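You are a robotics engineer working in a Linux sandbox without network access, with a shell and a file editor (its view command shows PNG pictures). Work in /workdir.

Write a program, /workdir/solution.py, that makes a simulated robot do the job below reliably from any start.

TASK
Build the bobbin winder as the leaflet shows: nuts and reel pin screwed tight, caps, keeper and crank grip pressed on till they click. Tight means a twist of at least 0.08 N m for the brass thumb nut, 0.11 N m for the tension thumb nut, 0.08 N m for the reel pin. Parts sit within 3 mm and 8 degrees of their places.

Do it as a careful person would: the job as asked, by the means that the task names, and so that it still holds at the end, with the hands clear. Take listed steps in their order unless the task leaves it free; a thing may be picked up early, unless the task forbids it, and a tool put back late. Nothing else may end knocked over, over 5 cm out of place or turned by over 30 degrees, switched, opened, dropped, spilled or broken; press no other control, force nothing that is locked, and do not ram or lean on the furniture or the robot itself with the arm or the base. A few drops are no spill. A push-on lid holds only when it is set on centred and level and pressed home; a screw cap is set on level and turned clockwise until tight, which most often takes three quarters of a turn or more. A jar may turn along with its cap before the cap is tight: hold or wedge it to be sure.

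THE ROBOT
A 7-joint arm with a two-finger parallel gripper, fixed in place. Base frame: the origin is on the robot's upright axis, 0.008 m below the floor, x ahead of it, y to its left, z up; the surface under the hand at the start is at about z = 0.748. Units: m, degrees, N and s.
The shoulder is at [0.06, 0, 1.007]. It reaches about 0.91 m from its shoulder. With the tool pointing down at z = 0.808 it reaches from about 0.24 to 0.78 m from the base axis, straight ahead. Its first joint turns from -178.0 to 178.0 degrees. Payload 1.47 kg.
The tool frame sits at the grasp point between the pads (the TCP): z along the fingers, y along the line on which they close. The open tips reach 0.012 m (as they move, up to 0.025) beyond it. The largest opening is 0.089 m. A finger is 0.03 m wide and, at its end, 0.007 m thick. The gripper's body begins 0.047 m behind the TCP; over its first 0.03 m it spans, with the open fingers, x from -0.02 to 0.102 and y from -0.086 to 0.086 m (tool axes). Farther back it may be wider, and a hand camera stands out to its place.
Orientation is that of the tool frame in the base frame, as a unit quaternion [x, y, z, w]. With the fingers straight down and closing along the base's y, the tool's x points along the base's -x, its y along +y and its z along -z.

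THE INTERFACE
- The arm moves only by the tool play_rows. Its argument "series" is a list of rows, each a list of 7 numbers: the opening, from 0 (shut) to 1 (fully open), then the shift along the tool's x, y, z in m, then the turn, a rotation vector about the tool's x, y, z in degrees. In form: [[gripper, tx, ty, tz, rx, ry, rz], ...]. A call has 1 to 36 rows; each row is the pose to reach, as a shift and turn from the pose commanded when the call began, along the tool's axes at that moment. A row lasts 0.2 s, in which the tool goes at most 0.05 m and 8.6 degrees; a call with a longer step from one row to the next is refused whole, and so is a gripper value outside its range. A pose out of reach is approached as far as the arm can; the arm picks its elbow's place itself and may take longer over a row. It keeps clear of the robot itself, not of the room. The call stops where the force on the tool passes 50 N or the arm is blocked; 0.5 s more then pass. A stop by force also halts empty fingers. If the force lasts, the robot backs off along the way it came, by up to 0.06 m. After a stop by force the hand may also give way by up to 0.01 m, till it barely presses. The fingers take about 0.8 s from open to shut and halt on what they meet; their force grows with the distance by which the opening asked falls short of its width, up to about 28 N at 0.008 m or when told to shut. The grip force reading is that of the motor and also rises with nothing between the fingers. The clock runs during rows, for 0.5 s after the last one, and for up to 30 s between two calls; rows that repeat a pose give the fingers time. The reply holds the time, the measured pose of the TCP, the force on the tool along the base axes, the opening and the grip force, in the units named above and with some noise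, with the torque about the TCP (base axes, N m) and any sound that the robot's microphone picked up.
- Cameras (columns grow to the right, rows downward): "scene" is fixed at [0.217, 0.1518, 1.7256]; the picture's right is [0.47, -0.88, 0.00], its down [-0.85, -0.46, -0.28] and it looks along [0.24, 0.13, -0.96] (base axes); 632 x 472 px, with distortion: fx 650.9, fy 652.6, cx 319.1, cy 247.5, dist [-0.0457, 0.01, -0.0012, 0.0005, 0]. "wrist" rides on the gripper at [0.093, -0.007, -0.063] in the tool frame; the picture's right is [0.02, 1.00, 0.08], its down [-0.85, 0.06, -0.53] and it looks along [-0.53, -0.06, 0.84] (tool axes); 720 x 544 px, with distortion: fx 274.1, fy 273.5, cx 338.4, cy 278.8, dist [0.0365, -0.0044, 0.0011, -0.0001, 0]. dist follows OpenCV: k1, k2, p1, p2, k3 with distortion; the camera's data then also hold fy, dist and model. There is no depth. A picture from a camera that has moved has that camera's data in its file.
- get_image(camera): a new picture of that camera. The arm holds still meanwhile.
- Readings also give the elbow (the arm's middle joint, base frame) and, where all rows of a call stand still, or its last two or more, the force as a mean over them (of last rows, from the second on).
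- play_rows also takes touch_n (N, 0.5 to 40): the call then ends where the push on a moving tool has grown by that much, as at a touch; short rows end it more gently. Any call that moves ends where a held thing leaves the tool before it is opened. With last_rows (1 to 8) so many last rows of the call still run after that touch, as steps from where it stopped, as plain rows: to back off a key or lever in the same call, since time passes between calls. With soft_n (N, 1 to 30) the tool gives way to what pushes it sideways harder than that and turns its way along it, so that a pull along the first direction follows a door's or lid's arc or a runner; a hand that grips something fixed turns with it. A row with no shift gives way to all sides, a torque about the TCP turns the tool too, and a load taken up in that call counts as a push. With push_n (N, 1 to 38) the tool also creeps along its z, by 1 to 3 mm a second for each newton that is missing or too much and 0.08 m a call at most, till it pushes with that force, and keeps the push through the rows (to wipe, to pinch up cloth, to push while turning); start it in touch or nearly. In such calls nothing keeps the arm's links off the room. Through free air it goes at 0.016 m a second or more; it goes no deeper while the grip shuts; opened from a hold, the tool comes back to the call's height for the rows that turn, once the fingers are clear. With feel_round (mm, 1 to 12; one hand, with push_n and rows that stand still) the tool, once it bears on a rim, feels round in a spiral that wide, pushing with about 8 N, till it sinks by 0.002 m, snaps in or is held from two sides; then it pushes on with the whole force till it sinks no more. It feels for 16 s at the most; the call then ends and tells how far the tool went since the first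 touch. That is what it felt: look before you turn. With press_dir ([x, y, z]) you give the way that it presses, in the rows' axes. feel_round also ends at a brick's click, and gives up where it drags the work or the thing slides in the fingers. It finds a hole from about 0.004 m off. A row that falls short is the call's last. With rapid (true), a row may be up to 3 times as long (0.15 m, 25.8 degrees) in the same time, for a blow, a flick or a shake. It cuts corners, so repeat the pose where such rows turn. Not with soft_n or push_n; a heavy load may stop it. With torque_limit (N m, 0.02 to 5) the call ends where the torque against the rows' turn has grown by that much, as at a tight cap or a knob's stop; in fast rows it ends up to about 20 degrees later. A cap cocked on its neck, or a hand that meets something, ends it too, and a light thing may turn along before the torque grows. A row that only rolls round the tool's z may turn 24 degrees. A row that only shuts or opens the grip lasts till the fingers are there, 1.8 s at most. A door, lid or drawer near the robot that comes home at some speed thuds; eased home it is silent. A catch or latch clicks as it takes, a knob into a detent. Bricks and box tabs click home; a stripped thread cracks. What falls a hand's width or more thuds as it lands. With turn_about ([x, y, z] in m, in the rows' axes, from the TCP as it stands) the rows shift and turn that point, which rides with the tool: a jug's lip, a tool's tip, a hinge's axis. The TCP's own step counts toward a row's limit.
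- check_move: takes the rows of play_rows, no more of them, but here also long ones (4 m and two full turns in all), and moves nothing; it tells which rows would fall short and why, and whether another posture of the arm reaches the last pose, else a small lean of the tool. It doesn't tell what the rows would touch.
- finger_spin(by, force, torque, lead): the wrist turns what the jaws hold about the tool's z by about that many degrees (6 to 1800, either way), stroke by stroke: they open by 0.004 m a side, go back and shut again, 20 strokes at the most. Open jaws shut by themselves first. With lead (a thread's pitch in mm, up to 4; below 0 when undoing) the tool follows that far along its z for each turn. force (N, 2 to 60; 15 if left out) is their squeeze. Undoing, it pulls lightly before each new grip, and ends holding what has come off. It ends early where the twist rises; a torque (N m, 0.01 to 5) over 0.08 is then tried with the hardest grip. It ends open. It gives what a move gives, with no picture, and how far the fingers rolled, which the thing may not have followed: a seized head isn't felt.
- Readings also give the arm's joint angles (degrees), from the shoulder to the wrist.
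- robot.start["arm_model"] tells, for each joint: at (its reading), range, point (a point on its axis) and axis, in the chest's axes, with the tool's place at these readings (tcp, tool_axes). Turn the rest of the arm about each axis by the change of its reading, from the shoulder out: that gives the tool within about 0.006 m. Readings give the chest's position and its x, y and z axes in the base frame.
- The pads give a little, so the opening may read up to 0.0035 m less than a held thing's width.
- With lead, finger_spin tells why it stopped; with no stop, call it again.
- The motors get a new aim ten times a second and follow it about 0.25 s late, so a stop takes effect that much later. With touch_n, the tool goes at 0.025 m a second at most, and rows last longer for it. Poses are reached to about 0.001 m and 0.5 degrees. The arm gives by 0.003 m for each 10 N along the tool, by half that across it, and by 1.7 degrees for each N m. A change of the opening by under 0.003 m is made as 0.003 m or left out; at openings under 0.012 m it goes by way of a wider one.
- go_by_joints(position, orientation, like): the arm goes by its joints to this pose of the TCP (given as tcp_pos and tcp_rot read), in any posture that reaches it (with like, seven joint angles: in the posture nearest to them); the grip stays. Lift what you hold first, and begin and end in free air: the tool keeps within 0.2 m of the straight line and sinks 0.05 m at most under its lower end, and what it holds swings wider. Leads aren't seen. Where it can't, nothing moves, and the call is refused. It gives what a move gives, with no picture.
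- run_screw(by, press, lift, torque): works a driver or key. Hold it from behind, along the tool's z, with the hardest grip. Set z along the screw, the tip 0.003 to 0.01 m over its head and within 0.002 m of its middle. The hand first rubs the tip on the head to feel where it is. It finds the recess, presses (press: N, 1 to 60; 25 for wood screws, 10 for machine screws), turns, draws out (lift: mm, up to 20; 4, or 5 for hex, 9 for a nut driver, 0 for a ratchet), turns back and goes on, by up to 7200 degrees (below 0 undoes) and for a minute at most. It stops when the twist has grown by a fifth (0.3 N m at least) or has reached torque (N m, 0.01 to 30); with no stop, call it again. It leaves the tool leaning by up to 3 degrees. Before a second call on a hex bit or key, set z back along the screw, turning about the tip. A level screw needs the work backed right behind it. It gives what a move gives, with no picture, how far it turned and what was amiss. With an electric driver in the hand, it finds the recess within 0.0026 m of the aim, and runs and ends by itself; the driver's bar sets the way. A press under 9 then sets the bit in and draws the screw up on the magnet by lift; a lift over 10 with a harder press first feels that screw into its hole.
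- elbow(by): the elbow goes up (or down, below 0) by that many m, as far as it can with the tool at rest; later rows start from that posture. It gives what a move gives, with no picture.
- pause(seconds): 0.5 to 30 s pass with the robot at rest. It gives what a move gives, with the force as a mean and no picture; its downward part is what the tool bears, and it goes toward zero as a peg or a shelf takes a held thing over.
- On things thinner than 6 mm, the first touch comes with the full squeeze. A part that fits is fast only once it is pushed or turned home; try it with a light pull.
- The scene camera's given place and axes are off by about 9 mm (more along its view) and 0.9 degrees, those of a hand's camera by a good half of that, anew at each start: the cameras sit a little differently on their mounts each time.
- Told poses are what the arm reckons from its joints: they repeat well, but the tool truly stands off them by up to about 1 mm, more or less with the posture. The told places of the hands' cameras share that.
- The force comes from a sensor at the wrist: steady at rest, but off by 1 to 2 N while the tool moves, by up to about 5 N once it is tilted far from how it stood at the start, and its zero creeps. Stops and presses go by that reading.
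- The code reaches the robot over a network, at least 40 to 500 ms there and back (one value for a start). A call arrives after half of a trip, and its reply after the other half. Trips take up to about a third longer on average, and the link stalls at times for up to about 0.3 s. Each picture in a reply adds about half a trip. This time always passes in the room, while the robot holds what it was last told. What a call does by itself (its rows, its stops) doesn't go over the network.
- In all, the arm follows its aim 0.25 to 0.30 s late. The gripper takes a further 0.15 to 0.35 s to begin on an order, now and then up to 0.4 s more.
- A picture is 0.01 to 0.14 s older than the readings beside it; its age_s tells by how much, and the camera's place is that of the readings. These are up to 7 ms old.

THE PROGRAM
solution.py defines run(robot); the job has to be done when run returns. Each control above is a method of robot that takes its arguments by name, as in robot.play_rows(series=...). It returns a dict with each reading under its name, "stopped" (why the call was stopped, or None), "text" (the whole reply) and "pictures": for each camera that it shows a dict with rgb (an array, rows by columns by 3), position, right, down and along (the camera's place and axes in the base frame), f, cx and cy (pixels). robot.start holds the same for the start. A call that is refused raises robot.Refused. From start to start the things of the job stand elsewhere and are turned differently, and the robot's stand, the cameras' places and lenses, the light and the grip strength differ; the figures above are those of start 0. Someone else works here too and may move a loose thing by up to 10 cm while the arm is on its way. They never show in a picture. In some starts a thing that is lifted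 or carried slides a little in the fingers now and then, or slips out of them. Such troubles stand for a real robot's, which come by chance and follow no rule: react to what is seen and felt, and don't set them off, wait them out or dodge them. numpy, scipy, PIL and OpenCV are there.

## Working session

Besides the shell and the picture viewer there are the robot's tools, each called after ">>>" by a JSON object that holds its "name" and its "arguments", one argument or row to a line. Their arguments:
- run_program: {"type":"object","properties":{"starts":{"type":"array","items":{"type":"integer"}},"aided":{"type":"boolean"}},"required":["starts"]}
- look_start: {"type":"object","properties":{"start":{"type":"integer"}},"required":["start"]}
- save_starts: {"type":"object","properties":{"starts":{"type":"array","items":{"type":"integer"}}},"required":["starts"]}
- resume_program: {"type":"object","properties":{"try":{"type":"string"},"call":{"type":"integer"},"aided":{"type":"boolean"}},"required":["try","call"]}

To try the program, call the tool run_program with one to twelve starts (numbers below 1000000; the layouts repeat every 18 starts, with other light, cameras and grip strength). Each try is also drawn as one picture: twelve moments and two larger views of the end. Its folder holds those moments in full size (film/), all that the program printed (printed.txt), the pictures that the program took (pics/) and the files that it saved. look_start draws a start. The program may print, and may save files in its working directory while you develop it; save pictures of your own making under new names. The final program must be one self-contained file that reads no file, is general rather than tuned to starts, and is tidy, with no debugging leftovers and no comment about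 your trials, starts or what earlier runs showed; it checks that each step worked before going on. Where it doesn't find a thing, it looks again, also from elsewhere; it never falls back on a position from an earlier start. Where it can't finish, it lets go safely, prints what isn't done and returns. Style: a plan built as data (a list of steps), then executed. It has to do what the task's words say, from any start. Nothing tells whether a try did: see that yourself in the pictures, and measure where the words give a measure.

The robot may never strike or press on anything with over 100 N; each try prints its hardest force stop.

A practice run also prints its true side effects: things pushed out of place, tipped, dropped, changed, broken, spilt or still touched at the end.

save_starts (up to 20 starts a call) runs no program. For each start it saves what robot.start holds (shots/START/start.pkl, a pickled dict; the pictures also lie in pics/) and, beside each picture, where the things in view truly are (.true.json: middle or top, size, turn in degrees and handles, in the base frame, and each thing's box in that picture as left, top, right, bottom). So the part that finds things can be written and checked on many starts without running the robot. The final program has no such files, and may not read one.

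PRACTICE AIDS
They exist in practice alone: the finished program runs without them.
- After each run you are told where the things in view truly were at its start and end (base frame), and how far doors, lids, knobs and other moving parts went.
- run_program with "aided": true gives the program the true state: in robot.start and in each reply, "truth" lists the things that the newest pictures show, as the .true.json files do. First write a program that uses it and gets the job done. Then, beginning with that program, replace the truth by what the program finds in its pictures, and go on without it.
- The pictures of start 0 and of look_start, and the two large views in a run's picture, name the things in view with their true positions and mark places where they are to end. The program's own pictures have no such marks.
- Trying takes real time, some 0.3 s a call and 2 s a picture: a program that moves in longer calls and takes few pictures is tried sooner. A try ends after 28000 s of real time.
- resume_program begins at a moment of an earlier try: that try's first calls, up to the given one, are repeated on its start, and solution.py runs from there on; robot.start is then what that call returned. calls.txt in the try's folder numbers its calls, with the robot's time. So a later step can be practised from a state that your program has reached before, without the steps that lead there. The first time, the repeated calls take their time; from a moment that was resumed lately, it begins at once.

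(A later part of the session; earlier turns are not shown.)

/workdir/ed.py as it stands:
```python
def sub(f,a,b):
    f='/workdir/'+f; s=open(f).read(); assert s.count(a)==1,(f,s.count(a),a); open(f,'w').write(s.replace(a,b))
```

```bash
cd /workdir && cat src/j_bench.py fake.py x_run.py x_log.py
```

```text
ROUGH_TABLE = 0.748
# A height of the TCP over the table at which the fingers pass over every part.
HIGH = 0.125
# The score from which a sighting needs no second look.
SURE = 0.4
NUDGES = lattice(np.arange(-2, 2.1), np.arange(-2, 2.1), [0])
# Places to take pictures of, behind and left of the middle of the leaflet's lower edge.
SURVEY = [(-0.30, -0.24), (-0.17, -0.24), (-0.05, -0.24), (0.06, -0.28), (-0.05, -0.08), (-0.17, -0.08), (-0.30, -0.08),
          (-0.30, 0.08), (-0.17, 0.08), (-0.05, 0.08), (0.06, 0.26), (-0.05, 0.24), (-0.17, 0.24), (-0.30, 0.24)]
# The tilts at which parts come to rest, besides upright.
TILTS = {"crank grip": (90, 180), "idler cap": (45, 90, 180), "bobbin keeper": (45, 90, 180), "reel cap": (25, 90, 180),
         "hand wheel": (7, 15, 162), "idler wheel": (15, 90, 165, 180), "spindle pulley": (25, 90, 110), "reel pin": (95,),
         "tension disc": (20, 40), "felt washer": (20, 40), "thread reel": (15, 90)}
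# Views of the base for calibrating the camera: heading against the base's bearing, pitch, outward shift and height.
CALIBRATION_VIEWS = [(-20, 0, -0.04, 0.22), (-75, 0, -0.03, 0.16), (-170, 0, -0.08, 0.17), (75, 0, -0.03, 0.16),
                     (20, 25, -0.04, 0.15), (20, -20, -0.03, 0.18)]


class Bench:
    """What is known of the table and the things on it, and the ways of finding out more."""

    def __init__(self, arm):
        self.arm, self.mount, self.white = arm, np.zeros(6), np.full(3, 160.0)
        self.base, self.stands, self.boards, self.pedestals = None, [], [], []
        self.loose, self.missing, self.built, self.views = [], [], [], []

    def look(self):
        view = self.arm.picture(self.mount)
        view.white, view.screens = self.white, self.stands
        return view

    def assembly(self):
        """The posts, and the parts built onto them so far."""
        return [Body(name, self.base.place(local), UP, self.base.scale) for name, local in [*POSTS.items(), *self.built]]

    def ground(self, points):
        rise = PLATE[2] * (self.base.beyond(points) < MM)
        for board in self.boards:
            rise = np.maximum(rise, BOARD * (board.beyond(points) < MM))
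        return self.base.table + rise * MM * self.base.scale

    def space(self, ignored=None):
        points = [self.base.place(lattice(np.linspace(-110, 110, 38), np.linspace(-42, 42, 15), [-4]) / MM)]
        for body in self.assembly() + self.loose:
            if body is not ignored:
                points.append(body.hull())
        for wheel in (body for body in self.loose if body.name == "hand wheel" and body is not ignored):
            points.append([wheel.at(26) + 0.8 * wheel.radius * level(angle) for angle in range(0, 360, 10)])
        return Space(self.arm, self.stands, self.base.table, self.ground, np.vstack(points))

    def on_table(self, deep, along):
        """A point on the table, measured from the middle of the leaflet's lower edge."""
        leaflet = self.stands[0]
        return leaflet.foot + deep * level(leaflet.heading) + along * level(leaflet.heading + 90)

    def swing_to(self, p, heading, pitch=0.0):
        """Goes by the joints to the nearest pose within reach; for use high above the table."""
        for inward, twist in itertools.product(np.arange(0, 0.2, 0.02), (0, -20, 20)):
            place, R = p - inward * np.sign(apart(p, 0) - 0.5) * level(bearing(p)), facing(heading + twist, pitch)
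            q, margin = self.arm.chain.inverse(place, R)
            if margin[0] > 14:
                return self.arm.call("go_by_joints", position=place.tolist(), like=q[0].tolist(),
                                     orientation=Rot.from_matrix(R).as_quat().tolist())

    def find_base(self):
        for toward in (0, 40, -40, 20, -20):
            self.swing_to(0.38 * level(toward) + 1.05 * UP, toward - 20)
            views = [self.look()]
            base = spot_base(views[0], 0.5 * level(toward) + (ROUGH_TABLE + 0.01) * UP, (0.45, 0.55), range(0, 180, 3), (0.92, 1, 1.08))
            if base is None:
                continue
            for heading, pitch, outward, height in CALIBRATION_VIEWS:
                ahead = bearing(base.top)
                self.swing_to(np.r_[base.top[:2], ROUGH_TABLE + height] + outward * level(ahead), ahead + heading, pitch)
                views.append(self.look())
            base, mount, agreeing = calibrate(views, base)
            leaflet = find_leaflet(views, base) if (agreeing > 50).sum() >= 5 else None
            if leaflet:
                break
        else:
            raise Trouble("the winder's base and its leaflet were not found")
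        self.mount, self.white = mount, paper_colour(views, leaflet)
        self.stands += [leaflet] + find_neighbours(views, leaflet)
        for view in views:
            view.white = self.white
        self.base = max((base, base._replace(yaw=base.yaw + 180)),
                        key=lambda way: sum(agreement(views[1:], way.post(name))[0] for name in POSTS))

    def feel_plate(self):
        """Touches the plate, and sets the heights that the camera gives by it."""
        self.arm.grip(0.012)
        space, spot = self.space(), self.base.place((48, 22, 0))
        poses = [(spot + (tip_reach(self.arm.width) + 0.010) * UP, facing(heading)) for heading in range(0, 360, 10)]
        pose = space.pick_of(poses, finger_boxes(self.arm.width), least=0.005)
        if pose:
            self.arm.follow(space.route(pose, space.table + HIGH))
            self.arm.move(pose[0] - 0.018 * UP, pose[1], 0.003, touch_n=3)
            error = self.arm.tcp[2] - tip_reach(self.arm.width) - spot[2]
            if self.arm.stopped and abs(error) < 0.004:
                self.mount[2] -= error
                self.base = self.base._replace(top=self.base.top + error * UP)
                self.stands[:] = [stand._replace(foot=stand.foot + error * UP) for stand in self.stands]

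    def view_of(self, target, distance, heading=None, slant=18):
        """Takes a picture of a place, if the hand can get there; as far as may be, toward that heading and at that slant."""
        space, now = self.space(), heading_and_pitch(self.arm.tool)[0]
        options = np.array(list(itertools.product(range(0, 360, 15), (0, -20, -40, 20), (6, 18, 33), (0, 0.03, 0.06, 0.12))))
        toward, pitch, angle, further = options.T
        R = np.array([facing(*angles) for angles in options[:, :2]])
        sight = np.column_stack([-np.tan(np.radians(angle)), 0 * angle, 1 + 0 * angle]) * (distance + further[:, None])
        p = target - (R @ (sight + self.arm.camera)[..., None])[..., 0]
        q, fine = space.postures(p, R)
        fine &= p[:, 2] > space.table + (0.045 if self.boards else HIGH - 0.012)
        costs = (np.abs(wrap(toward - now)) / 200 if heading is None else np.abs(wrap(toward - heading)) / 25)
        costs += space.awkwardness(q, 1.0) + np.abs(pitch) / 15 + np.abs(angle + pitch - slant) / 30 + further / 0.04
        fingers = finger_boxes(self.arm.width)
        roomy = (k for k in np.flatnonzero(fine)[np.argsort(costs[fine])] if space.clearance(p[[k]], R[[k]], fingers)[0] > 0.014)
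        for k in itertools.islice(roomy, 5):
            try:
                self.arm.follow(space.route((p[k], R[k]), space.table + HIGH - 0.012))
                return [self.look()]
            except Trouble:
                continue
        return []

    def views_round(self, target, distance, headings):
        return [view for heading in headings for view in self.view_of(target, distance, heading, 33)]

    def survey(self):
        """Pictures of the whole table, from above the tallest of the parts."""
        return [view for deep, along in SURVEY for view in self.view_of(self.on_table(deep, along), 0.18)]

    def follow_base(self, views):
        """Takes up small shifts of the base; tells whether it is still about where it was."""
        base, _, agreeing = fit_base([view.past(self.assembly()) for view in views], self.base, 3, (6, 3, 2))
        if agreeing.max(initial=0) < 35 or apart(base.top, self.base.top) > 0.005:
            return False
        self.base = base
        return True

    def find_base_again(self):
        for distance, half_size in ((0.20, 0.25), (0.30, 0.35)):
            for view in self.view_of(self.base.top, distance, self.base.yaw + 90) or self.view_of(self.base.top, distance):
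                base = spot_base(view, self.base.top, (half_size,) * 2, self.base.yaw + np.arange(-90, 90, 3), [self.base.scale])
                if base:
                    base = fit_base([view], base._replace(top=np.r_[base.top[:2], self.base.top[2]]), 3)[0]
                    self.base = max((base, base._replace(yaw=base.yaw + 180)), key=lambda way: sum(
                        agreement([view], Body(name, way.place(local), UP, way.scale))[0]
                        for name, local in [*POSTS.items(), *self.built]))
                    return
        raise Trouble("the base was not found again")

    def unclaimed(self, points):
        """Whether nothing that is known stands at these points."""
        return np.all([stand.distance(points) > 2 * MM for stand in self.stands]
                      + [apart(points, body.middle) > body.radius + MM for body in self.assembly() + self.loose], 0)

    def plan(self, middle, half_sizes):
        return Plan(self.views, np.r_[middle[:2], self.base.table], self.stands[0].heading, half_sizes, self.unclaimed, self.ground)

    def sightings(self, plan, names, count):
        """Places where these parts may be. One that isn't plainly standing somewhere is also sought in other poses."""
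        scale = self.base.scale
        sightings = [sighting for name in set(names) for sighting in spot_upright(plan, name, scale, count)]
        standing = [body for _, body in share_out(sightings, [name for name in names if name != "crank grip"], SURE)
                    if not self.on_an_edge(body)]
        for name in set(names) - {"pin holder"}:
            if names.count(name) > sum(body.name == name for body in standing):
                radius, _, finish = OUTLINES[name][1]
                places = plan.peaks(scale * radius, scale * (min(radius, 15) + np.array([-3, 0, BOARD, PLATE[2]])), finish)
                places = [place for place in places if all(apart(place, body.middle) > body.radius + 2 * MM for body in standing)]
                sightings += spot_fallen(plan, name, scale, places[:(count + 1) // 2], TILTS.get(name, (20, 45, 90)))
        return sightings

    def on_an_edge(self, body):
        return any(-3 * MM < raised.beyond(body.middle) < body.radius + MM for raised in [self.base, *self.boards])

    def take_stock(self, plan):
        """Finds the missing parts in a plan, with a closer look wherever there is doubt."""
        sightings, visited = self.sightings(plan, self.missing, 14 if len(self.missing) > 3 else 6), []
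        for _ in range(12):
            found = share_out(sightings, self.missing)
            weakest = {name: min([s.score for s in found if s.body.name == name], default=0) for name in self.missing}
            rivals = [s for s in sightings if s.score > max(0.7 * weakest[s.body.name], 0.1)
                      and all(apart(s.body.middle, body.middle) > body.radius + 0.012 for _, body in found)]
            doubts = [s for s in found if s.score < SURE or s.body.tilt > 0 or self.on_an_edge(s.body)]
            doubts = [body for _, body in doubts + sorted(rivals, key=lambda s: -s.score)
                      if body.name != "pin holder" and all(apart(body.middle, place) > 0.015 for place in visited)]
            if not doubts:
                break
            place, way = doubts[0].middle, bearing(doubts[0].axis) if doubts[0].tilt > 60 else self.stands[0].heading + 90
            self.loose, known = self.loose + [body for _, body in found], self.loose
            try:
                self.views += self.views_round(place, 0.11, (way, way + 180))
            finally:
                self.loose = known
            visited.append(place)
            names = {body.name for _, body in sightings if apart(body.middle, place) < 0.015}
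            names |= {name for name, score in weakest.items() if score < SURE}
            sightings = [s for s in sightings if apart(s.body.middle, place) >= 0.015] + [
                s for name in names for s in self.sightings(self.plan(place, (0.05, 0.05)), [name], 3)
                if apart(s.body.middle, place) < 0.015]
        for _, body in share_out(sightings, self.missing, 0.2):
            self.missing.remove(body.name)
            self.loose.append(self.at_rest(body))
        self.missing = [name for name in self.missing if name != "pin holder"]

    def at_rest(self, body):
        """Tidies a sighting: which way up the part is, and just what it stands on."""
        if body.name in EITHER_WAY_UP and body.tilt > 90:
            body = body.flipped()
        if body.name in CAPS and 60 < body.tilt < 120:
            body = hole_end_first(self.views, body)
        if body.radius * np.radians(body.tilt) > 1.2 * MM:
            return body
        levels = self.base.table + MM * body.scale * np.array((0, BOARD, *HOLDERS.get(body.name, ())))
        if self.base.beyond(body.middle) < 0:
            levels = self.base.top[2:]
        foot = np.r_[body.middle[:2], levels[np.abs(levels - body.foot[2]).argmin()]]
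        return fit_body(best_views(self.views, foot), body._replace(foot=foot, axis=UP), np.eye(3)[:2] * MM)

    def lose(self, body):
        self.loose = [other for other in self.loose if other is not body]
        self.missing.append(body.name)

    def search(self, near=None):
        """Takes new pictures, round a place or of the whole table, and sets right what is known of the loose parts."""
        if near is None:
            self.views, plan_area = self.survey(), (self.on_table(-0.11, 0), (0.27, 0.40))
        else:
            near = np.r_[near[:2], self.base.table]
            places = [near + 0.06 * level(self.stands[0].heading + angle) for angle in (45, 135, 225, 315)]
            self.views, plan_area = [view for place in places for view in self.view_of(place, 0.18)], (near, (0.15, 0.15))
        self.follow_base(self.views)
        for body in list(self.loose):
            views = best_views(self.views, body.middle)
            if len(views) > 1 and body.name != "pin holder" and slide(views, body, NUDGES).score < 0.12:
                self.lose(body)
        plan = self.plan(*plan_area)
        if near is None:
            self.boards = find_boards(plan)
            self.stands[1:] = find_neighbours(self.views, self.stands[0]) or self.stands[1:]
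        self.take_stock(plan)

    def crank_heading(self, views, wheel):
        """The way from the wheel's middle to its crank pin."""
        throws = CRANK_THROW * MM * wheel.scale * np.array([level(angle) for angle in range(0, 360, 2)]).reshape(-1, 9, 3)
        score, pin = max((slide(views, Body("crank pin", wheel.at(10) + arc[4], UP, wheel.scale), arc - arc[4]) for arc in throws),
                         key=lambda sighting: sighting.score)
        if score < 0.07:
            raise Trouble("the crank pin was not seen")
        way = bearing(pin.foot - wheel.foot)
        return bearing(fit_body(views, pin, [level(way + 90) * MM]).foot - wheel.foot)

    def free_spots(self, near, radius):
        """Flat, open places on and between the boards, the handiest first."""
        ends, ahead = [board.middle for board in self.boards], level(self.stands[0].heading)
        spots = (np.linspace(*ends, 30)[:, None] + np.outer(np.linspace(-0.11, 0.11, 15), ahead)).reshape(-1, 3)
        room = np.min([self.base.beyond(spots), self.stands[0].distance(spots) - 0.02]
                      + [np.abs(board.beyond(spots)) + 0.004 for board in self.boards]
                      + [apart(spots, body.middle) - body.radius for body in self.loose]
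                      + [apart(spots, place) - 0.010 for place in self.pedestals], 0) - radius
        spots[:, 2] = self.ground(spots)
        costs = apart(spots, near) + 0.5 * np.abs(apart(spots, 0) - 0.5) + 0.3 * ramp(room, 0.04, 0.01)
        return spots[np.argsort(costs)][room[np.argsort(costs)] > 0.015]
"""planning-only harness: python3 fake.py LAYOUT..."""
from dev import *
START=pickle.load(open('/workdir/shots/0/start.pkl','rb'))
class Fake:
    class Refused(Exception): pass
    def __init__(s,verbose=False): s.start=START; s.chain=Chain(START); s.p=np.array(START['tcp_pos']); s.R=Rot.from_quat(START['tcp_rot']).as_matrix(); s.w=FULL_WIDTH; s.rows=0; s.verbose=verbose
    def reply(s):
        q,_=s.chain.inverse(s.p,s.R)
        return dict(tcp_pos=s.p,tcp_rot=Rot.from_matrix(s.R).as_quat(),ft_force=[0,0,0],wrist_torque=[0,0,0],gripper_width=s.w,**{'joint angles':q[0]})
    def play_rows(s,series,**k):
        r=np.array(series[-1]); s.rows+=len(series)+4; s.p=s.p+s.R@r[1:4]; s.R=s.R@Rot.from_rotvec(r[4:],degrees=True).as_matrix(); s.w=r[0]*FULL_WIDTH; return s.reply()
    def elbow(s,by): return s.reply()
    def say(s,*a):
        if s.verbose: print('   #',*a)
class Dry(Job):
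    def __init__(s,w,verbose=False):
        Job.__init__(s,Fake(verbose)); b=s.bench; s.notes=[]
        b.base=Base(*w['base']); b.stands=[Stand(*t) for t in w['stands']]; b.boards=[Board(*t) for t in w['boards']]; b.loose=[Body(*t) for t in w['loose']]
        b.built=list(w.get('built',[])); b.pedestals=list(w.get('pedestals',[]))
        r=s.arm.robot; r.p=b.on_table(-.2,0)+HIGH*UP; r.R=facing(b.stands[0].heading+60); s.arm.note(r.reply())
    def locate(s,name):
        bodies=[b for b in s.bench.loose if b.name==name]
        if not bodies: raise Trouble('lost')
        return min(bodies,key=lambda body: body.tilt + apart(body.foot, s.bench.base.top))
    def shift_on_table(s,body): return np.zeros(3)
    def grips(s,body): s.arm.grip(grip_width(body)); return True
    def take(s,body,grasp):
        p=heading_and_pitch(grasp.pose[1])[1]
        if abs(p)>1 or body.tilt: s.notes.append('%s t%.0f p%.0f'%(body.name.split()[-1],body.tilt,p))
        Job.take(s,body,grasp)
    def set_down(s,pose,body): Job.set_down(s,pose,body); s.bench.loose.append(body); s.bench.missing.remove(body.name); s.notes.append('>%.0f'%body.tilt)
    def dry(s,step):
        h=s.fetch(step); pose=s.pose_on_post(step,s.hold,h); R=pose[1]
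        s.travel(s.bench.space(),(s.target(step,step.entry+14).foot-R@s.hold.foot,R)); s.arm.move(*pose)
        s.let_go_on_post(step); s.bench.built.append((step.part,s.local(step,step.seat)))
        if step.part=='hand wheel': s.bench.built.append(("crank pin", POSTS["wheel post"] + CRANK_THROW * level(0) + 17.7 * UP))
def test(w,tag):
    j=Dry(w); t=time.time(); bad=0
    for step in STEPS:
        try: j.dry(step)
        except Trouble as e:
            import traceback; bad+=1
            j.notes.append('**FAIL %s: %s @%s'%(step.part,e,'/'.join(f.name for f in traceback.extract_tb(e.__traceback__)[2:-1]))); j.hold=None
            r=j.arm.robot; b=j.bench; r.p=b.on_table(-.2,0)+HIGH*UP; r.R=facing(b.stands[0].heading+60); j.arm.note(r.reply())
    print(tag,'%.0fs'%(time.time()-t),j.arm.robot.rows,' '.join(j.notes),flush=True); return bad
def world(i): return pickle.load(open(f'/workdir/worlds/{i}.pkl','rb'))
if __name__=='__main__':
    for i in sys.argv[1:]: test(world(int(i)),i)
def run(robot):
    states=[]; robot=Spy(robot); job=Job(robot); t0=time.time(); c0=time.process_time()
    try:
        job.prepare(); print('missing',job.bench.missing,'calls',robot.n,'cpu %.0f'%(time.process_time()-c0))
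        for x in job.bench.loose: robot.say('found',x.name,x.middle*1e3,'tilt %.0f'%x.tilt)
        for step in STEPS:
            robot.say('STEP',step.part); states.append(copy.deepcopy(dict(state(job.bench),n=robot.n))); job.do(step)
        job.arm.rise(job.bench.base.table+.16); job.bench.look(); print('DONE')
    except Trouble as t: print('FAILED',t)
    finally: robot.dump(states=states,**state(job.bench)); print('real %.0f cpu %.0f'%(time.time()-t0,time.process_time()-c0))

import pickle, time
np.set_printoptions(precision=2,suppress=True,linewidth=200)
class Spy:
    """dev only: logs calls"""
    def __init__(s,robot): s.r=robot; s.start=robot.start; s.Refused=robot.Refused; s.o=robot.start; s.shots=[]; s.t0=time.time(); s.n=0; s.log=open('log.txt','w'); s.truth=robot.start.get('truth')
    def __getattr__(s,name):
        def f(**k):
            s.n+=1
            o=getattr(s.r,name)(**k)
            if name=='get_image':
                pic=dict(o['pictures'][k['camera']]); pic['rgb']=cv2.imencode('.png',np.asarray(pic['rgb'],np.uint8))[1]
                s.shots.append(dict(n=s.n,pic=pic,cam=k['camera'],truth=o.get('truth'),o={k:v for k,v in s.o.items() if k in('tcp_pos','tcp_rot','gripper_width')})); s.truth=o.get('truth')
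                print(s.n,'PIC',len(s.shots)-1,file=s.log)
            else:
                s.o=o
                extra=[l for l in o['text'].split('\n') if l.split(':')[0] not in s.start or l.startswith('stopped')]; extra=[l.replace('the arm took longer over some rows, to go no faster than its joints allow','') for l in extra]
                print(s.n,'t%.0f r%.0f'%(o['time_s'],time.time()-s.t0),name,{a:(b if a!='series' else (len(b),np.round(b[-1],4).tolist())) for a,b in k.items() if a not in('like','orientation','position')},o['tcp_pos'],'h%.0f p%.0f'%heading_and_pitch(Rot.from_quat(o['tcp_rot']).as_matrix()),'F',o['ft_force'],'T',o['wrist_torque'],'w',o['gripper_width'],o['grip_force'],*extra,file=s.log)
            return o
        return f
    def say(s,*a): print('#',*a,file=s.log); s.log.flush()
    def dump(s,**k): s.log.flush(); pickle.dump(dict(shots=s.shots,**k),open('shots.pkl','wb'))
def state(b): return dict(mount=b.mount,white=b.white,base=b.base and tuple(b.base),stands=[tuple(s) for s in b.stands],loose=[tuple(s) for s in b.loose],fitted=[tuple(s) for s in b.assembly()],boards=[tuple(s) for s in b.boards],built=b.built,pedestals=b.pedestals,missing=b.missing)
```

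```bash
cd /workdir && cat src/c_view.py src/d_shape.py
```

```text
def slopes_of(colours):
    """Products of an image's gradients: xx, xy and yy."""
    x, y = (cv2.Sobel(np.sqrt(colours + 10), -1, *order, scale=1 / 8) for order in ((1, 0), (0, 1)))
    return np.dstack([(x * x).sum(2), (x * y).sum(2), (y * y).sum(2)])


class View:
    """A picture with its camera, whose told place is corrected by the mount's error (a shift and a rotation vector)."""

    def __init__(self, picture, tcp, tool, width, mount=np.zeros(6)):
        self.rgb = np.asarray(picture["rgb"], np.uint8)
        self.pixels = self.rgb.astype(np.float32)
        self.focal = np.array([picture["f"], picture.get("fy", picture["f"])])
        self.centre = np.array([picture["cx"], picture["cy"]])
        self.dist = np.array(picture.get("dist", np.zeros(5)), float)
        self.told_eye = np.array(picture["position"], float)
        self.told_axes = Rot.from_matrix(np.column_stack([picture[k] for k in ("right", "down", "along")])).as_matrix()
        self.tcp, self.tool, self.width = tcp, tool, width
        self.correct(mount)
        self.clear = self.beside_fingers()
        self.white, self.shade, self.screens = np.full(3, 160.0), 1.0, []

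    @cached_property
    def slopes(self):
        return slopes_of(cv2.GaussianBlur(self.pixels, (0, 0), 0.7))

    def correct(self, mount):
        self.eye = self.told_eye + self.tool @ mount[:3]
        self.axes = self.told_axes @ Rot.from_rotvec(mount[3:6]).as_matrix()

    def project(self, points):
        """Pixels of points; those behind the camera or far to its side land well outside the picture."""
        local = (np.asarray(points) - self.eye) @ self.axes
        depth = np.maximum(local[..., 2], 1e-6)
        x, y = local[..., 0] / depth, local[..., 1] / depth
        k1, k2, p1, p2, k3 = self.dist
        r2 = x * x + y * y
        sane = r2 < 3.2
        x, y, r2 = np.where(sane, x, 0.0), np.where(sane, y, 0.0), np.where(sane, r2, 0.0)
        gain = 1 + r2 * (k1 + r2 * (k2 + r2 * k3))
        bent = np.stack([x * gain + 2 * p1 * x * y + p2 * (r2 + 2 * x * x),
                         y * gain + p1 * (r2 + 2 * y * y) + 2 * p2 * x * y], -1)
        return np.where(sane[..., None], bent * self.focal + self.centre, -5000.0)

    def rays(self, pixels):
        K = np.array([[self.focal[0], 0, self.centre[0]], [0, self.focal[1], self.centre[1]], [0, 0, 1]])
        flat = cv2.undistortPointsIter(np.reshape(pixels, (-1, 1, 2)).astype(float), K, self.dist, None, None,
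                                       (cv2.TERM_CRITERIA_COUNT, 20, 0))[:, 0]
        return unit(np.column_stack([flat, np.ones(len(flat))])) @ self.axes.T

    def on_level(self, pixels, z):
        rays = self.rays(pixels)
        return self.eye + rays * ((z - self.eye[2]) / np.minimum(rays[:, 2], -1e-3))[:, None]

    def inside(self, pixels, border=2):
        rows, columns = self.rgb.shape[:2]
        return (pixels >= border).all(-1) & (pixels[..., 0] < columns - 1 - border) & (pixels[..., 1] < rows - 1 - border)

    def sample(self, pixels, image=None):
        image = self.pixels if image is None else image
        flat = np.reshape(pixels, (-1, 2)).astype(np.float32)
        count = len(flat)
        grid = np.resize(flat, (count // 512 + 1, 512, 2)) if count else np.zeros((1, 1, 2), np.float32)
        values = cv2.remap(image, grid, None, cv2.INTER_LINEAR, borderMode=cv2.BORDER_REPLICATE)
        return values.reshape((-1,) + image.shape[2:])[:count].reshape(np.shape(pixels)[:-1] + image.shape[2:])

    def beside_fingers(self):
        """A mask of the pixels that the fingers don't hide."""
        mask = np.full(self.rgb.shape[:2], 255, np.uint8)
        lattice = np.array(list(itertools.product(np.linspace(0, 1, 7), repeat=3)))
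        for low, high in finger_boxes(self.width):
            pixels = self.project(self.tcp + (low + lattice * (high - low)) @ self.tool.T)
            pixels = pixels[pixels[:, 0] > -4000]
            if len(pixels) > 2:
                cv2.fillConvexPoly(mask, cv2.convexHull(pixels.round().astype(np.int32)), 0)
        return mask

    def shows(self, pixels, border=2):
        return self.inside(pixels, border) & (self.sample(pixels, self.clear) == 255)

    def from_above(self, points):
        """The colours at these points, and which of them are in view."""
        pixels = self.project(points)
        return self.sample(pixels), self.shows(pixels)

    def sees(self, points, border=2):
        seen = self.shows(self.project(points), border)
        for screen in self.screens:
            seen &= ~screen.hides(self.eye, points)
        return seen

    def past(self, bodies):
        """This view, with what these bodies hide left out."""
        view = copy.copy(self)
        view.screens = self.screens + bodies
        return view

    def fineness(self, points):
        """Pixels to the mm at these points, or 0 where they are hidden."""
        offset = points - self.eye
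        distance = np.linalg.norm(offset, axis=-1)
        return self.sees(points, 20) * self.focal[0] * MM / distance * np.sqrt(np.abs(offset[..., 2]) / distance)

    def across(self, points, tangents):
        """Pixels of points on a line, and the picture's directions across that line."""
        pixels = self.project(points)
        along = unit(self.project(points + 1e-4 * tangents) - pixels)
        return pixels, np.column_stack([along[:, 1], -along[:, 0]])


class Chart:
    """A level grid of points."""

    def __init__(self, middle, heading, half_sizes, cell):
        self.axes, self.cell = turn(UP, heading), cell
        self.corner = middle - self.axes @ np.r_[half_sizes, 0.0]
        self.shape = tuple(int(2 * half / cell) + 1 for half in half_sizes)
        self.points = self.point(np.moveaxis(np.indices(self.shape), 0, -1))

    def point(self, index):
        return self.corner + self.cell * np.asarray(index, float) @ self.axes[:, :2].T

    def index(self, point):
        return (point - self.corner) @ self.axes[:, :2] / self.cell


def peaks_along(strength, offsets):
    """For each row, the offset of its highest value, between the samples, and that value (0 at a row's end)."""
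    rows, best = np.arange(len(strength)), strength.argmax(1)
    k = np.clip(best, 1, len(offsets) - 2)
    before, at, after = strength[rows, k - 1], strength[rows, k], strength[rows, k + 1]
    between = np.clip(0.5 * (before - after) / np.minimum(before - 2 * at + after, -1e-9), -1, 1)
    return offsets[k] + between * (offsets[1] - offsets[0]), np.where(k == best, at, 0.0)


class Shape:
    """A turned part: its section as (radius, height, finish) in mm, from its underside outward, up and over the top."""

    def __init__(self, *section):
        self.corners = np.array([row[:2] for row in section], float)
        self.finishes = [row[2] for row in section[1:]]
        self.sides = np.diff(self.corners, axis=0)
        self.normals = unit(self.sides[:, ::-1] * [1, -1])
        self.radius, self.height = self.corners.max(0)

    @cached_property
    def hull(self):
        """Points all over the surface, about 3 mm apart."""
        rings = np.vstack([corner + np.outer(np.arange(0, 1, 3.5 / max(np.hypot(*side), 3.5)), side)
                           for corner, side in zip(self.corners, self.sides)])
        return np.array([r * level(a) + z * UP for r, z in rings for a in np.linspace(0, 360, int(2 * r) + 3)[1:]])

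    def hits(self, starts, directions):
        """For each ray and each face, the distance at which it meets the face (infinite if it doesn't)."""
        p, v = starts[:, None], directions[:, None]
        outward, upward = self.normals.T
        gap = (self.normals * self.corners[:-1]).sum(1) - upward * p[..., 2]
        slope = upward * v[..., 2]
        a = outward ** 2 * (v[..., :2] ** 2).sum(-1) - slope ** 2
        b = outward ** 2 * (p * v)[..., :2].sum(-1) + gap * slope
        c = outward ** 2 * (p[..., :2] ** 2).sum(-1) - gap ** 2
        root = np.sqrt(np.maximum(b * b - a * c, 0))
        t = np.stack([-b - root, -b + root]) / np.where(np.abs(a) < 1e-12, 1e-12, a)
        r = np.hypot(p[..., 0] + t * v[..., 0], p[..., 1] + t * v[..., 1]) - self.corners[:-1, 0]
        z = p[..., 2] + t * v[..., 2] - self.corners[:-1, 1]
        along = (r * self.sides[:, 0] + z * self.sides[:, 1]) / (self.sides ** 2).sum(1)
        met = (np.abs(r * outward + z * upward) < 1e-3) & (along >= 0) & (along <= 1) & (t > 0.3)
        return np.where(met, t, np.inf).min(0)

    def in_sight(self, points, eye):
        return np.isinf(self.hits(points, unit(eye - points))).all(1)

    def edges(self, eye):
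        """Points and directions of the edges seen from an eye in the plane y = 0."""
        counts = np.clip(4 * self.corners[1:-1, 0], 8, 56).astype(int)
        k = np.repeat(np.arange(1, len(self.corners) - 1), counts)
        angle = np.concatenate([(np.arange(n) + 0.5) * 2 * np.pi / n for n in counts])
        r, z = self.corners[k].T
        toward = np.column_stack([eye[0] * np.cos(angle) - r, eye[2] - z])
        before, after = (self.normals[k - 1] * toward).sum(1) > 0, (self.normals[k] * toward).sum(1) > 0
        finishes = np.array(self.finishes)
        sharp = ((self.normals[k - 1] * self.normals[k]).sum(1) < 0.6) | (finishes[k - 1] != finishes[k])
        drawn = (before != after) | (before & sharp)
        points = [np.column_stack([r * np.cos(angle), r * np.sin(angle), z])[drawn]]
        tangents = [np.column_stack([-np.sin(angle), np.cos(angle), 0 * z])[drawn]]
        for corner, side, (outward, upward) in zip(self.corners, self.sides, self.normals):
            cosine = (corner[0] - upward * (eye[2] - corner[1]) / max(outward, 0.1)) / max(eye[0], 1e-6)
            if outward > 0.9 and abs(cosine) < 1 and side[1] > 2.5:
                n = int(np.clip(side[1] * eye[0] / np.linalg.norm(eye) / 1.3, 1, 24))
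                r, z = (corner + side * ((np.arange(n) + 0.5) / n)[:, None]).T
                for sine in np.sqrt(1 - cosine ** 2) * np.array([-1, 1]):
                    points.append(np.column_stack([r * cosine, r * sine, z]))
                    tangents.append(np.tile(unit([side[0] * cosine, side[0] * sine, side[1]]), (n, 1)))
        points, tangents = np.vstack(points), np.vstack(tangents)
        seen = self.in_sight(points, eye)
        return points[seen], tangents[seen]

    def faces(self, eye):
        """Points spread evenly over what is seen from the eye, and the face that each lies on."""
        middle = np.array([0, 0, self.height / 2])
        toward = unit(eye - middle)
        rise = np.array([-toward[2], 0, toward[0]])
        half = self.radius * abs(toward[2]) + self.height / 2 * toward[0]
        pitch = np.sqrt(half * self.radius) / 6
        a, b = np.meshgrid(np.arange(pitch / 2 - half, half, pitch), np.arange(pitch / 2 - self.radius, self.radius, pitch))
        rays = unit(middle + np.outer(a, rise) + np.outer(b, [0, 1, 0]) - eye)
        distances = self.hits(np.tile(eye, (len(rays), 1)), rays)
        met = np.isfinite(distances).any(1)
        return eye + rays[met] * distances[met].min(1)[:, None], distances[met].argmin(1)


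def ring(bore, radius, height, finish):
    return Shape((bore, 2), (bore, 0, "bore"), (radius, 0, finish), (radius, height, finish), (bore, height, finish),
                 (bore, 2, "bore"))


def cap(bore, radius, height, chamfer, finish):
    return Shape((0, 7), (bore, 7, "bore"), (bore, 0, "bore"), (radius, 0, finish), (radius, height - 1.1 * chamfer, finish),
                 (radius - chamfer, height, finish), (0, height, finish))


def post(radius, height):
    return Shape((0, 0), (radius, 0, "grey"), (radius, height - 1.7, "grey"), (radius - 0.9, height, "grey"), (0, height, "grey"))


SHAPES = {
    "spacer collar": ring(3.15, 7, 7.9, "white"),
    "spindle pulley": Shape((0, 9), (3.1, 9, "bore"), (3.1, 0, "bore"), (8.9, 0, "brass"), (8.9, 11.8, "brass"),
                            (2.75, 11.8, "brass"), (2.75, 30.3, "chrome"), (1.9, 32, "steel"), (0, 32, "steel")),
    "idler wheel": Shape((3.1, 2), (3.1, 0, "bore"), (13, 0, "steel"), (17, 0, "orange"), (18, 1.8, "orange"),
                         (18, 8.1, "orange"), (17, 9.9, "orange"), (13, 9.9, "orange"), (7, 9.9, "steel"),
                         (7, 14, "steel"), (3.1, 14, "steel"), (3.1, 2, "bore")),
    "hand wheel": Shape((3.1, 2), (3.1, 0, "bore"), (31.9, 0, "chrome"), (31.9, 8.7, "chrome"), (30.7, 10, "steel"),
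                        (29.4, 10, "steel"), (9, 10, "green"), (9, 19.6, "chrome"), (3.1, 19.6, "steel"), (3.1, 2, "bore")),
    "idler cap": cap(3, 7, 12, 1.5, "red"),
    "brass thumb nut": ring(3, 8.9, 10.7, "brass"),
    "crank grip": Shape((0, 16), (2.6, 16, "bore"), (2.6, 0, "bore"), (7, 0, "wood"), (7, 23.6, "wood"),
                        (5.2, 25.7, "wood"), (0, 25.7, "wood")),
    "bobbin": Shape((3, 2), (3, 0, "bore"), (10.2, 0, "steel"), (10.2, 0.8, "steel"), (8.6, 0.8, "steel"),
                    (8.6, 10.9, "purple"), (10.2, 10.9, "steel"), (10.2, 11.7, "steel"), (3, 11.7, "steel"), (3, 2, "bore")),
    "bobbin keeper": cap(2.8, 6.5, 13, 1.3, "white"),
    "tension disc": Shape((3.2, 1), (3.2, 0, "chrome"), (6, 0, "steel"), (12, 1.4, "steel"), (6, 3, "steel"),
                          (3.2, 3, "steel"), (3.2, 1, "chrome")),
    "tension spring": ring(4.8, 6.3, 11.8, "steel"),
    "tension thumb nut": ring(3.1, 10.95, 11, "black"),
    "reel pin": Shape((0, 0), (2.9, 0, "steel"), (2.9, 6.5, "steel"), (7.9, 6.5, "steel"), (7.9, 16.4, "chrome"),
                      (3, 16.4, "steel"), (3, 74.7, "chrome"), (2.1, 76.4, "steel"), (0, 76.4, "steel")),
    "felt washer": Shape((3.1, 2), (3.1, 0, "chrome"), (13.9, 0, "red"), (13.9, 3.9, "red"), (3.1, 3.9, "red"),
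                         (3.1, 2, "chrome")),
    "thread reel": Shape((3.4, 2), (3.4, 0, "bore"), (16, 0, "white"), (16, 2.5, "white"), (15, 2.5, "white"),
                         (15, 44.4, "purple"), (16, 44.4, "white"), (16, 46.8, "white"), (3.4, 46.8, "white"),
                         (3.4, 2, "bore")),
    "reel cap": cap(3, 10, 12, 1.3, "blue"),
    "pin holder": ring(3.3, 9.3, 7.5, "wood"),
    "wheel post": post(3, 37),
    "idler post": post(3, 30.3),
    "spindle post": post(3, 16.8),
    "tension post": Shape((0, 0), (8, 0, "black"), (8, 7.7, "black"), (2.9, 7.7, "black"), (2.9, 33.6, "steel"),
                          (1.9, 35.5, "steel"), (0, 35.5, "steel")),
    "reel boss": ring(3.1, 9, 7.5, "black"),
    "crank pin": post(2.4, 15.9),
}


class Body(namedtuple("Body", "name foot axis scale")):
    """A part at a place: the middle of its underside and the direction of its top."""

    @property
    def shape(self):
        return SHAPES[self.name]

    @property
    def radius(self):
        return self.shape.radius * MM * self.scale

    @property
    def height(self):
        return self.shape.height * MM * self.scale

    @property
    def middle(self):
        return self.foot + self.axis * self.height / 2

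    @property
    def tilt(self):
        return np.degrees(np.arccos(np.clip(self.axis[2], -1, 1)))

    def posed(self, middle, axis=None):
        axis = self.axis if axis is None else unit(axis)
        return self._replace(foot=middle - axis * self.height / 2, axis=axis)

    def flipped(self):
        return self.posed(self.middle, -self.axis)

    def at(self, height):
        """The point on the axis at that nominal height."""
        return self.foot + self.axis * height * MM * self.scale

    def moved(self, p, R):
        return self._replace(foot=p + R @ self.foot, axis=R @ self.axis)

    def within(self, p, R):
        return self._replace(foot=(self.foot - p) @ R, axis=self.axis @ R)

    def hull(self):
        return self.foot + MM * self.scale * self.shape.hull @ self.seen_from(self.foot + [1, 2, 3])[0].T

    def seen_from(self, eye):
        """The part's axes, turned toward the eye, and the eye in them in nominal mm."""
        side = unit(np.cross(self.axis, eye - self.foot + [1e-7, 2e-7, 0]))
        axes = np.column_stack([np.cross(side, self.axis), side, self.axis])
        return axes, (eye - self.foot) @ axes / (MM * self.scale)

    def hides(self, eye, points):
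        axes, local_eye = self.seen_from(eye)
        local = np.reshape(points - self.foot, (-1, 3)) @ axes / (MM * self.scale)
        return ~self.shape.in_sight(local, local_eye).reshape(np.shape(points)[:-1])

    def edges(self, eye):
        axes, local_eye = self.seen_from(eye)
        points, tangents = self.shape.edges(local_eye)
        return self.foot + MM * self.scale * points @ axes.T, tangents @ axes.T

    def faces(self, eye):
        axes, local_eye = self.seen_from(eye)
        points, faces = self.shape.faces(local_eye)
        return self.foot + MM * self.scale * points @ axes.T, faces


def trace_edges(view, body, reach):
    """The body's edge points that are in view, the directions across them, and how far off and how strong the edges are."""
    points, tangents = body.edges(view.eye)
    pixels, normals = view.across(points, tangents)
    shown = view.sees(points, 4)
    points, pixels, normals = points[shown], pixels[shown], normals[shown]
    offsets = np.arange(-reach - 1.5, reach + 1.51, 0.5)
    colours = np.sqrt(view.sample(pixels[:, None] + normals[:, None] * offsets[:, None]) + 10)
    slope = np.linalg.norm(colours[:, 4:] + colours[:, 3:-1] - colours[:, 1:-3] - colours[:, :-4], axis=2) / 3
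    offsets = offsets[2:-2]
    crest = slope >= ndimage.maximum_filter1d(slope, 3, axis=1)
    chosen = (slope * crest * np.exp(-(offsets / reach) ** 2)).argmax(1)
    shift, strength = peaks_along(slope * (np.abs(np.arange(len(offsets)) - chosen[:, None]) <= 1), offsets)
    return points, normals, shift, strength


def fit_body(views, body, shifts, turns=(), reaches=(3, 2, 1.5)):
    """Shifts a body along, and turns it about, the given vectors till its edges lie on those in the pictures.

    A vector's length tells how far off the body may be that way."""
    shifts, turns = np.reshape(shifts, (-1, 3)), np.reshape(turns, (-1, 3))
    total = np.zeros(len(shifts) + len(turns))
    for reach in reaches:
        rows, misses, weights = [np.zeros((0, len(total)))], [[]], [[]]
        for view in views:
            points, normals, miss, strength = trace_edges(view, body, reach)
            moves = np.concatenate([shifts[:, None] + 0 * points, np.cross(turns[:, None], points - body.middle)])
            rows.append(((view.project(points + 0.01 * moves) - view.project(points)) * normals).sum(-1).T / 0.01)
            misses.append(miss)
            weights.append(np.clip(strength / 0.8, 0, 1) ** 2)
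        rows, misses, weights = np.vstack(rows), np.concatenate(misses), np.concatenate(weights)
        change = np.zeros(len(total))
        for _ in range(5):
            weighted = rows.T * weights / (1 + ((misses - rows @ change) / (0.35 * reach)) ** 2)
            change = np.linalg.solve(weighted @ rows + 2 * np.eye(len(total)), weighted @ misses - 2 * total)
        total += change
        body = body.posed(body.middle + change[:len(shifts)] @ shifts,
                          Rot.from_rotvec(change[len(shifts):] @ turns).apply(body.axis))
    return body
```

```bash
cd /workdir && python3 - <<'E'
from ed import sub
sub('fake.py',"        b.built=list(w.get('built',[]))","        b.look=lambda: None; b.crank_heading=lambda views,wheel: w.get('crank',40.)\n        b.built=list(w.get('built',[]))")
E
cat all.sh dev.py; time ./all.sh fake.py
```

```text
#!/bin/bash
export OMP_NUM_THREADS=1 OPENBLAS_NUM_THREADS=1
python3 $1 0 1 2 3 4 5 6 7 8 > /tmp/o1 2>&1 & python3 $1 9 10 11 12 13 14 15 16 17 > /tmp/o2 2>&1; wait; cat /tmp/o1 /tmp/o2
import glob,pickle,json,sys,time,os
for _f in sorted(glob.glob('/workdir/src/*.py')): exec(compile(open(_f).read(),_f,'exec'))
np.set_printoptions(precision=2,suppress=True,linewidth=200)
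def load(run):
    d=pickle.load(open(run+'/shots.pkl','rb'))
    vs=[View(s['pic'],np.array(s['o']['tcp_pos']),Rot.from_quat(s['o']['tcp_rot']).as_matrix(),s['o']['gripper_width']) for s in d['shots'] if s['cam']=='wrist']
    return vs,d
def save(name,im): cv2.imwrite('/workdir/v/'+name+'.png',np.ascontiguousarray(np.clip(im,0,255).astype(np.uint8)[...,::-1] if im.ndim==3 else np.clip(im,0,255).astype(np.uint8)))
def grid(ims,cols):
    ims=list(ims)
    while len(ims)%cols: ims.append(ims[0]*0)
    return np.vstack([np.hstack(ims[i:i+cols]) for i in range(0,len(ims),cols)])
def survey(i): return load(glob.glob(f'/workdir/runs/00[56]_start{i}')[0])
def cal(i):
    d=pickle.load(open(glob.glob(f'/workdir/runs/00[56]_start{i}')[0]+'/shots.pkl','rb')); b,m=pickle.load(open('/workdir/cal.pkl','rb'))[i]
    vs=[View(s['pic'],np.array(s['o']['tcp_pos']),Rot.from_quat(s['o']['tcp_rot']).as_matrix(),s['o']['gripper_width'],m) for s in d['shots']]
    return vs,d,Base(*b)
def crop(v,body,size=220,draw=True,pad=1.25,gamma=.8,others=()):
    """upright virtual close-up of a body"""
    m=body.middle; f=unit(m-v.eye); r=unit(np.cross(f,UP+1e-3*v.axes[:,1])); d=np.cross(f,r); h=np.hypot(body.radius,body.height/2)*pad+.002
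    a=(np.arange(size)+.5)/size*2-1; P=m+h*(a[None,:,None]*r+a[:,None,None]*d)
    im=cv2.remap(v.rgb,v.project(P).astype(np.float32),None,cv2.INTER_CUBIC); im=(255*(im/255.)**gamma).astype(np.uint8)
    if draw:
        for b,col in zip([body,*others],[(0,255,0),(255,0,255),(0,255,255),(255,255,0)]*3):
            p,_=b.edges(v.eye); p=p[v.shows(v.project(p))]; q=p-v.eye; q=v.eye+q*((m-v.eye)@f/(q@f))[:,None]-m
            for x,y in zip(q@r,q@d): cv2.circle(im,(int((x/h+1)*size/2),int((y/h+1)*size/2)),1,col,-1)
    return im
def label(im,t,y=12):
    im=np.ascontiguousarray(im); cv2.putText(im,str(t),(2,y),0,.4,(0,0,0),3); cv2.putText(im,str(t),(2,y),0,.4,(255,255,0),1); return im
def nearest(vs,p,n):
    return sorted([v for v in vs if v.shows(v.project(p[None]),25)[0]],key=lambda v:np.linalg.norm(v.eye-p))[:n]
def truth_bodies(d,b):
    out=[]
    for name,ts in d['truth'].items():
        if name not in SHAPES: continue
        for t in ts:
            c=np.array(t['centre']); c[2]+=b.table-d['truth']['winder base'][0]['foot_top_z'][0]
            if any(o.name==name and np.linalg.norm((o.middle-c)[:2])<.006 for o,_ in out): continue
            B=Body(name,c,UP,b.scale)
            B=B._replace(foot=c-UP*t['size'][2]/2) if name=='hand wheel' else B.posed(c)
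            out.append((B,t))
    return out
def scene(i):
    vs,d,b=cal(i); vs=vs[1:18]; L=pickle.load(open('/workdir/leaf.pkl','rb')); lf=Stand(*L[i]); w=paper_colour(vs,lf)
    st=[lf]+find_neighbours(vs,lf)
    for v in vs: v.white,v.screens=w,st
    return vs,d,b,st
WANT=['spacer collar']*2+['tension disc']+list(OUTLINES)
def rundir(n,start=''): return sorted(glob.glob(f'/workdir/runs/{n:03d}_start{start}'+('*' if start=='' else '')))[0]
class Run:
    def __init__(s,n,start=''):
        s.d=d=pickle.load(open(rundir(n,start)+'/shots.pkl','rb')); s.base=Base(*d['base']); s.stands=[Stand(*t) for t in d['stands']]
        s.loose=[Body(*t) for t in d['loose']]; s.fitted=[Body(*t) for t in d['fitted']]; s.n=len(d['shots'])
    def view(s,k):
        t=s.d['shots'][k]; pic=dict(t['pic']); pic['rgb']=cv2.imdecode(pic['rgb'],1)
        v=View(pic,np.array(t['o']['tcp_pos']),Rot.from_quat(t['o']['tcp_rot']).as_matrix(),t['o']['gripper_width'],s.d['mount']); v.white,v.screens=s.d['white'],s.stands; return v
    def views(s,a=0,b=None): return [s.view(k) for k in range(s.n)[a:b]]
0 12s 2065 nut t0 p20 **FAIL brass thumb nut: there is no free way for the hand @fetch/take/take/travel grip t87 p0 >90 grip t90 p0 >90 grip t90 p-60 >0
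1 9s 1971 **FAIL idler cap: the hand can't get at the idler cap @fetch grip t90 p-60 >0
2 13s 2197 **FAIL spacer collar: the hand can't get at the spacer collar @fetch cap t0 p20 grip t89 p-5 >90 grip t90 p-5 >90 grip t90 p-5 >90 grip t90 p-55 >0
3 12s 2189 grip t88 p0 >90 grip t90 p-60 >0 pin t0 p-10 cap t34 p-10 >0
4 14s 2082 **FAIL spacer collar: there is no free way for the hand @fetch/take/take/travel wheel t0 p-55 **FAIL hand wheel: there is no free way for the hand @fetch/rearrange/set_down/set_down/travel grip t85 p0 >90 grip t90 p-60 >0 nut t0 p-50 **FAIL tension thumb nut: there is no free way for the hand @travel
5 12s 2014 grip t92 p-60 >0 keeper t0 p-10
6 11s 1885 grip t91 p-55 **FAIL crank grip: there is no free way for the hand @fetch/rearrange/set_down/set_down/travel bobbin t0 p-20 cap t0 p-10
7 11s 2188 grip t87 p0 >90 grip t90 p-60 >0 pin t0 p-30 reel t0 p20
8 10s 2383 collar t0 p-10 collar t0 p10 grip t90 p0 >90 grip t90 p-60 >0 nut t42 p-20 >0 cap t0 p-40
9 10s 2172 grip t90 p-15 >90 grip t90 p-5 >90 grip t90 p-5 >90 grip t90 p-5 >90 grip t90 p-5 >90 **FAIL crank grip: the crank grip could not be stood up @ **FAIL bobbin: there is no free way for the hand @fetch/take/take/travel
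10 10s 1737 collar t0 p10 wheel t0 p-10 cap t0 p10 **FAIL crank grip: the hand can't get at the crank grip @fetch **FAIL bobbin keeper: there is no free way for the hand @fetch/take/take/travel
11 11s 2278 collar t42 p-20 >0 wheel t6 p0 >0 grip t91 p0 >90 grip t90 p-60 >0 nut t0 p-20
12 11s 2124 grip t88 p0 >90 grip t90 p-60 >0
13 12s 2387 collar t0 p-20 collar t0 p-50 grip t87 p-35 >90 grip t90 p-5 >90 grip t90 p-55 >0
14 10s 2329 collar t0 p10 cap t0 p-10 grip t89 p-5 >90 grip t90 p0 >90 grip t90 p0 >90 grip t90 p0 >90 grip t90 p0 >90 **FAIL crank grip: the crank grip could not be stood up @ cap t0 p10
15 11s 2072 **FAIL idler wheel: there is no free way for the hand @fetch/take/take/travel grip t85 p-20 >90 grip t90 p-55 >0
16 11s 2000 wheel t0 p-50 grip t90 p-60 >0
17 11s 2207 cap t0 p10 grip t95 p0 >90 grip t90 p-60 >0 cap t0 p-50
real	1m45.118s
user	3m19.203s
sys	0m1.575s
```

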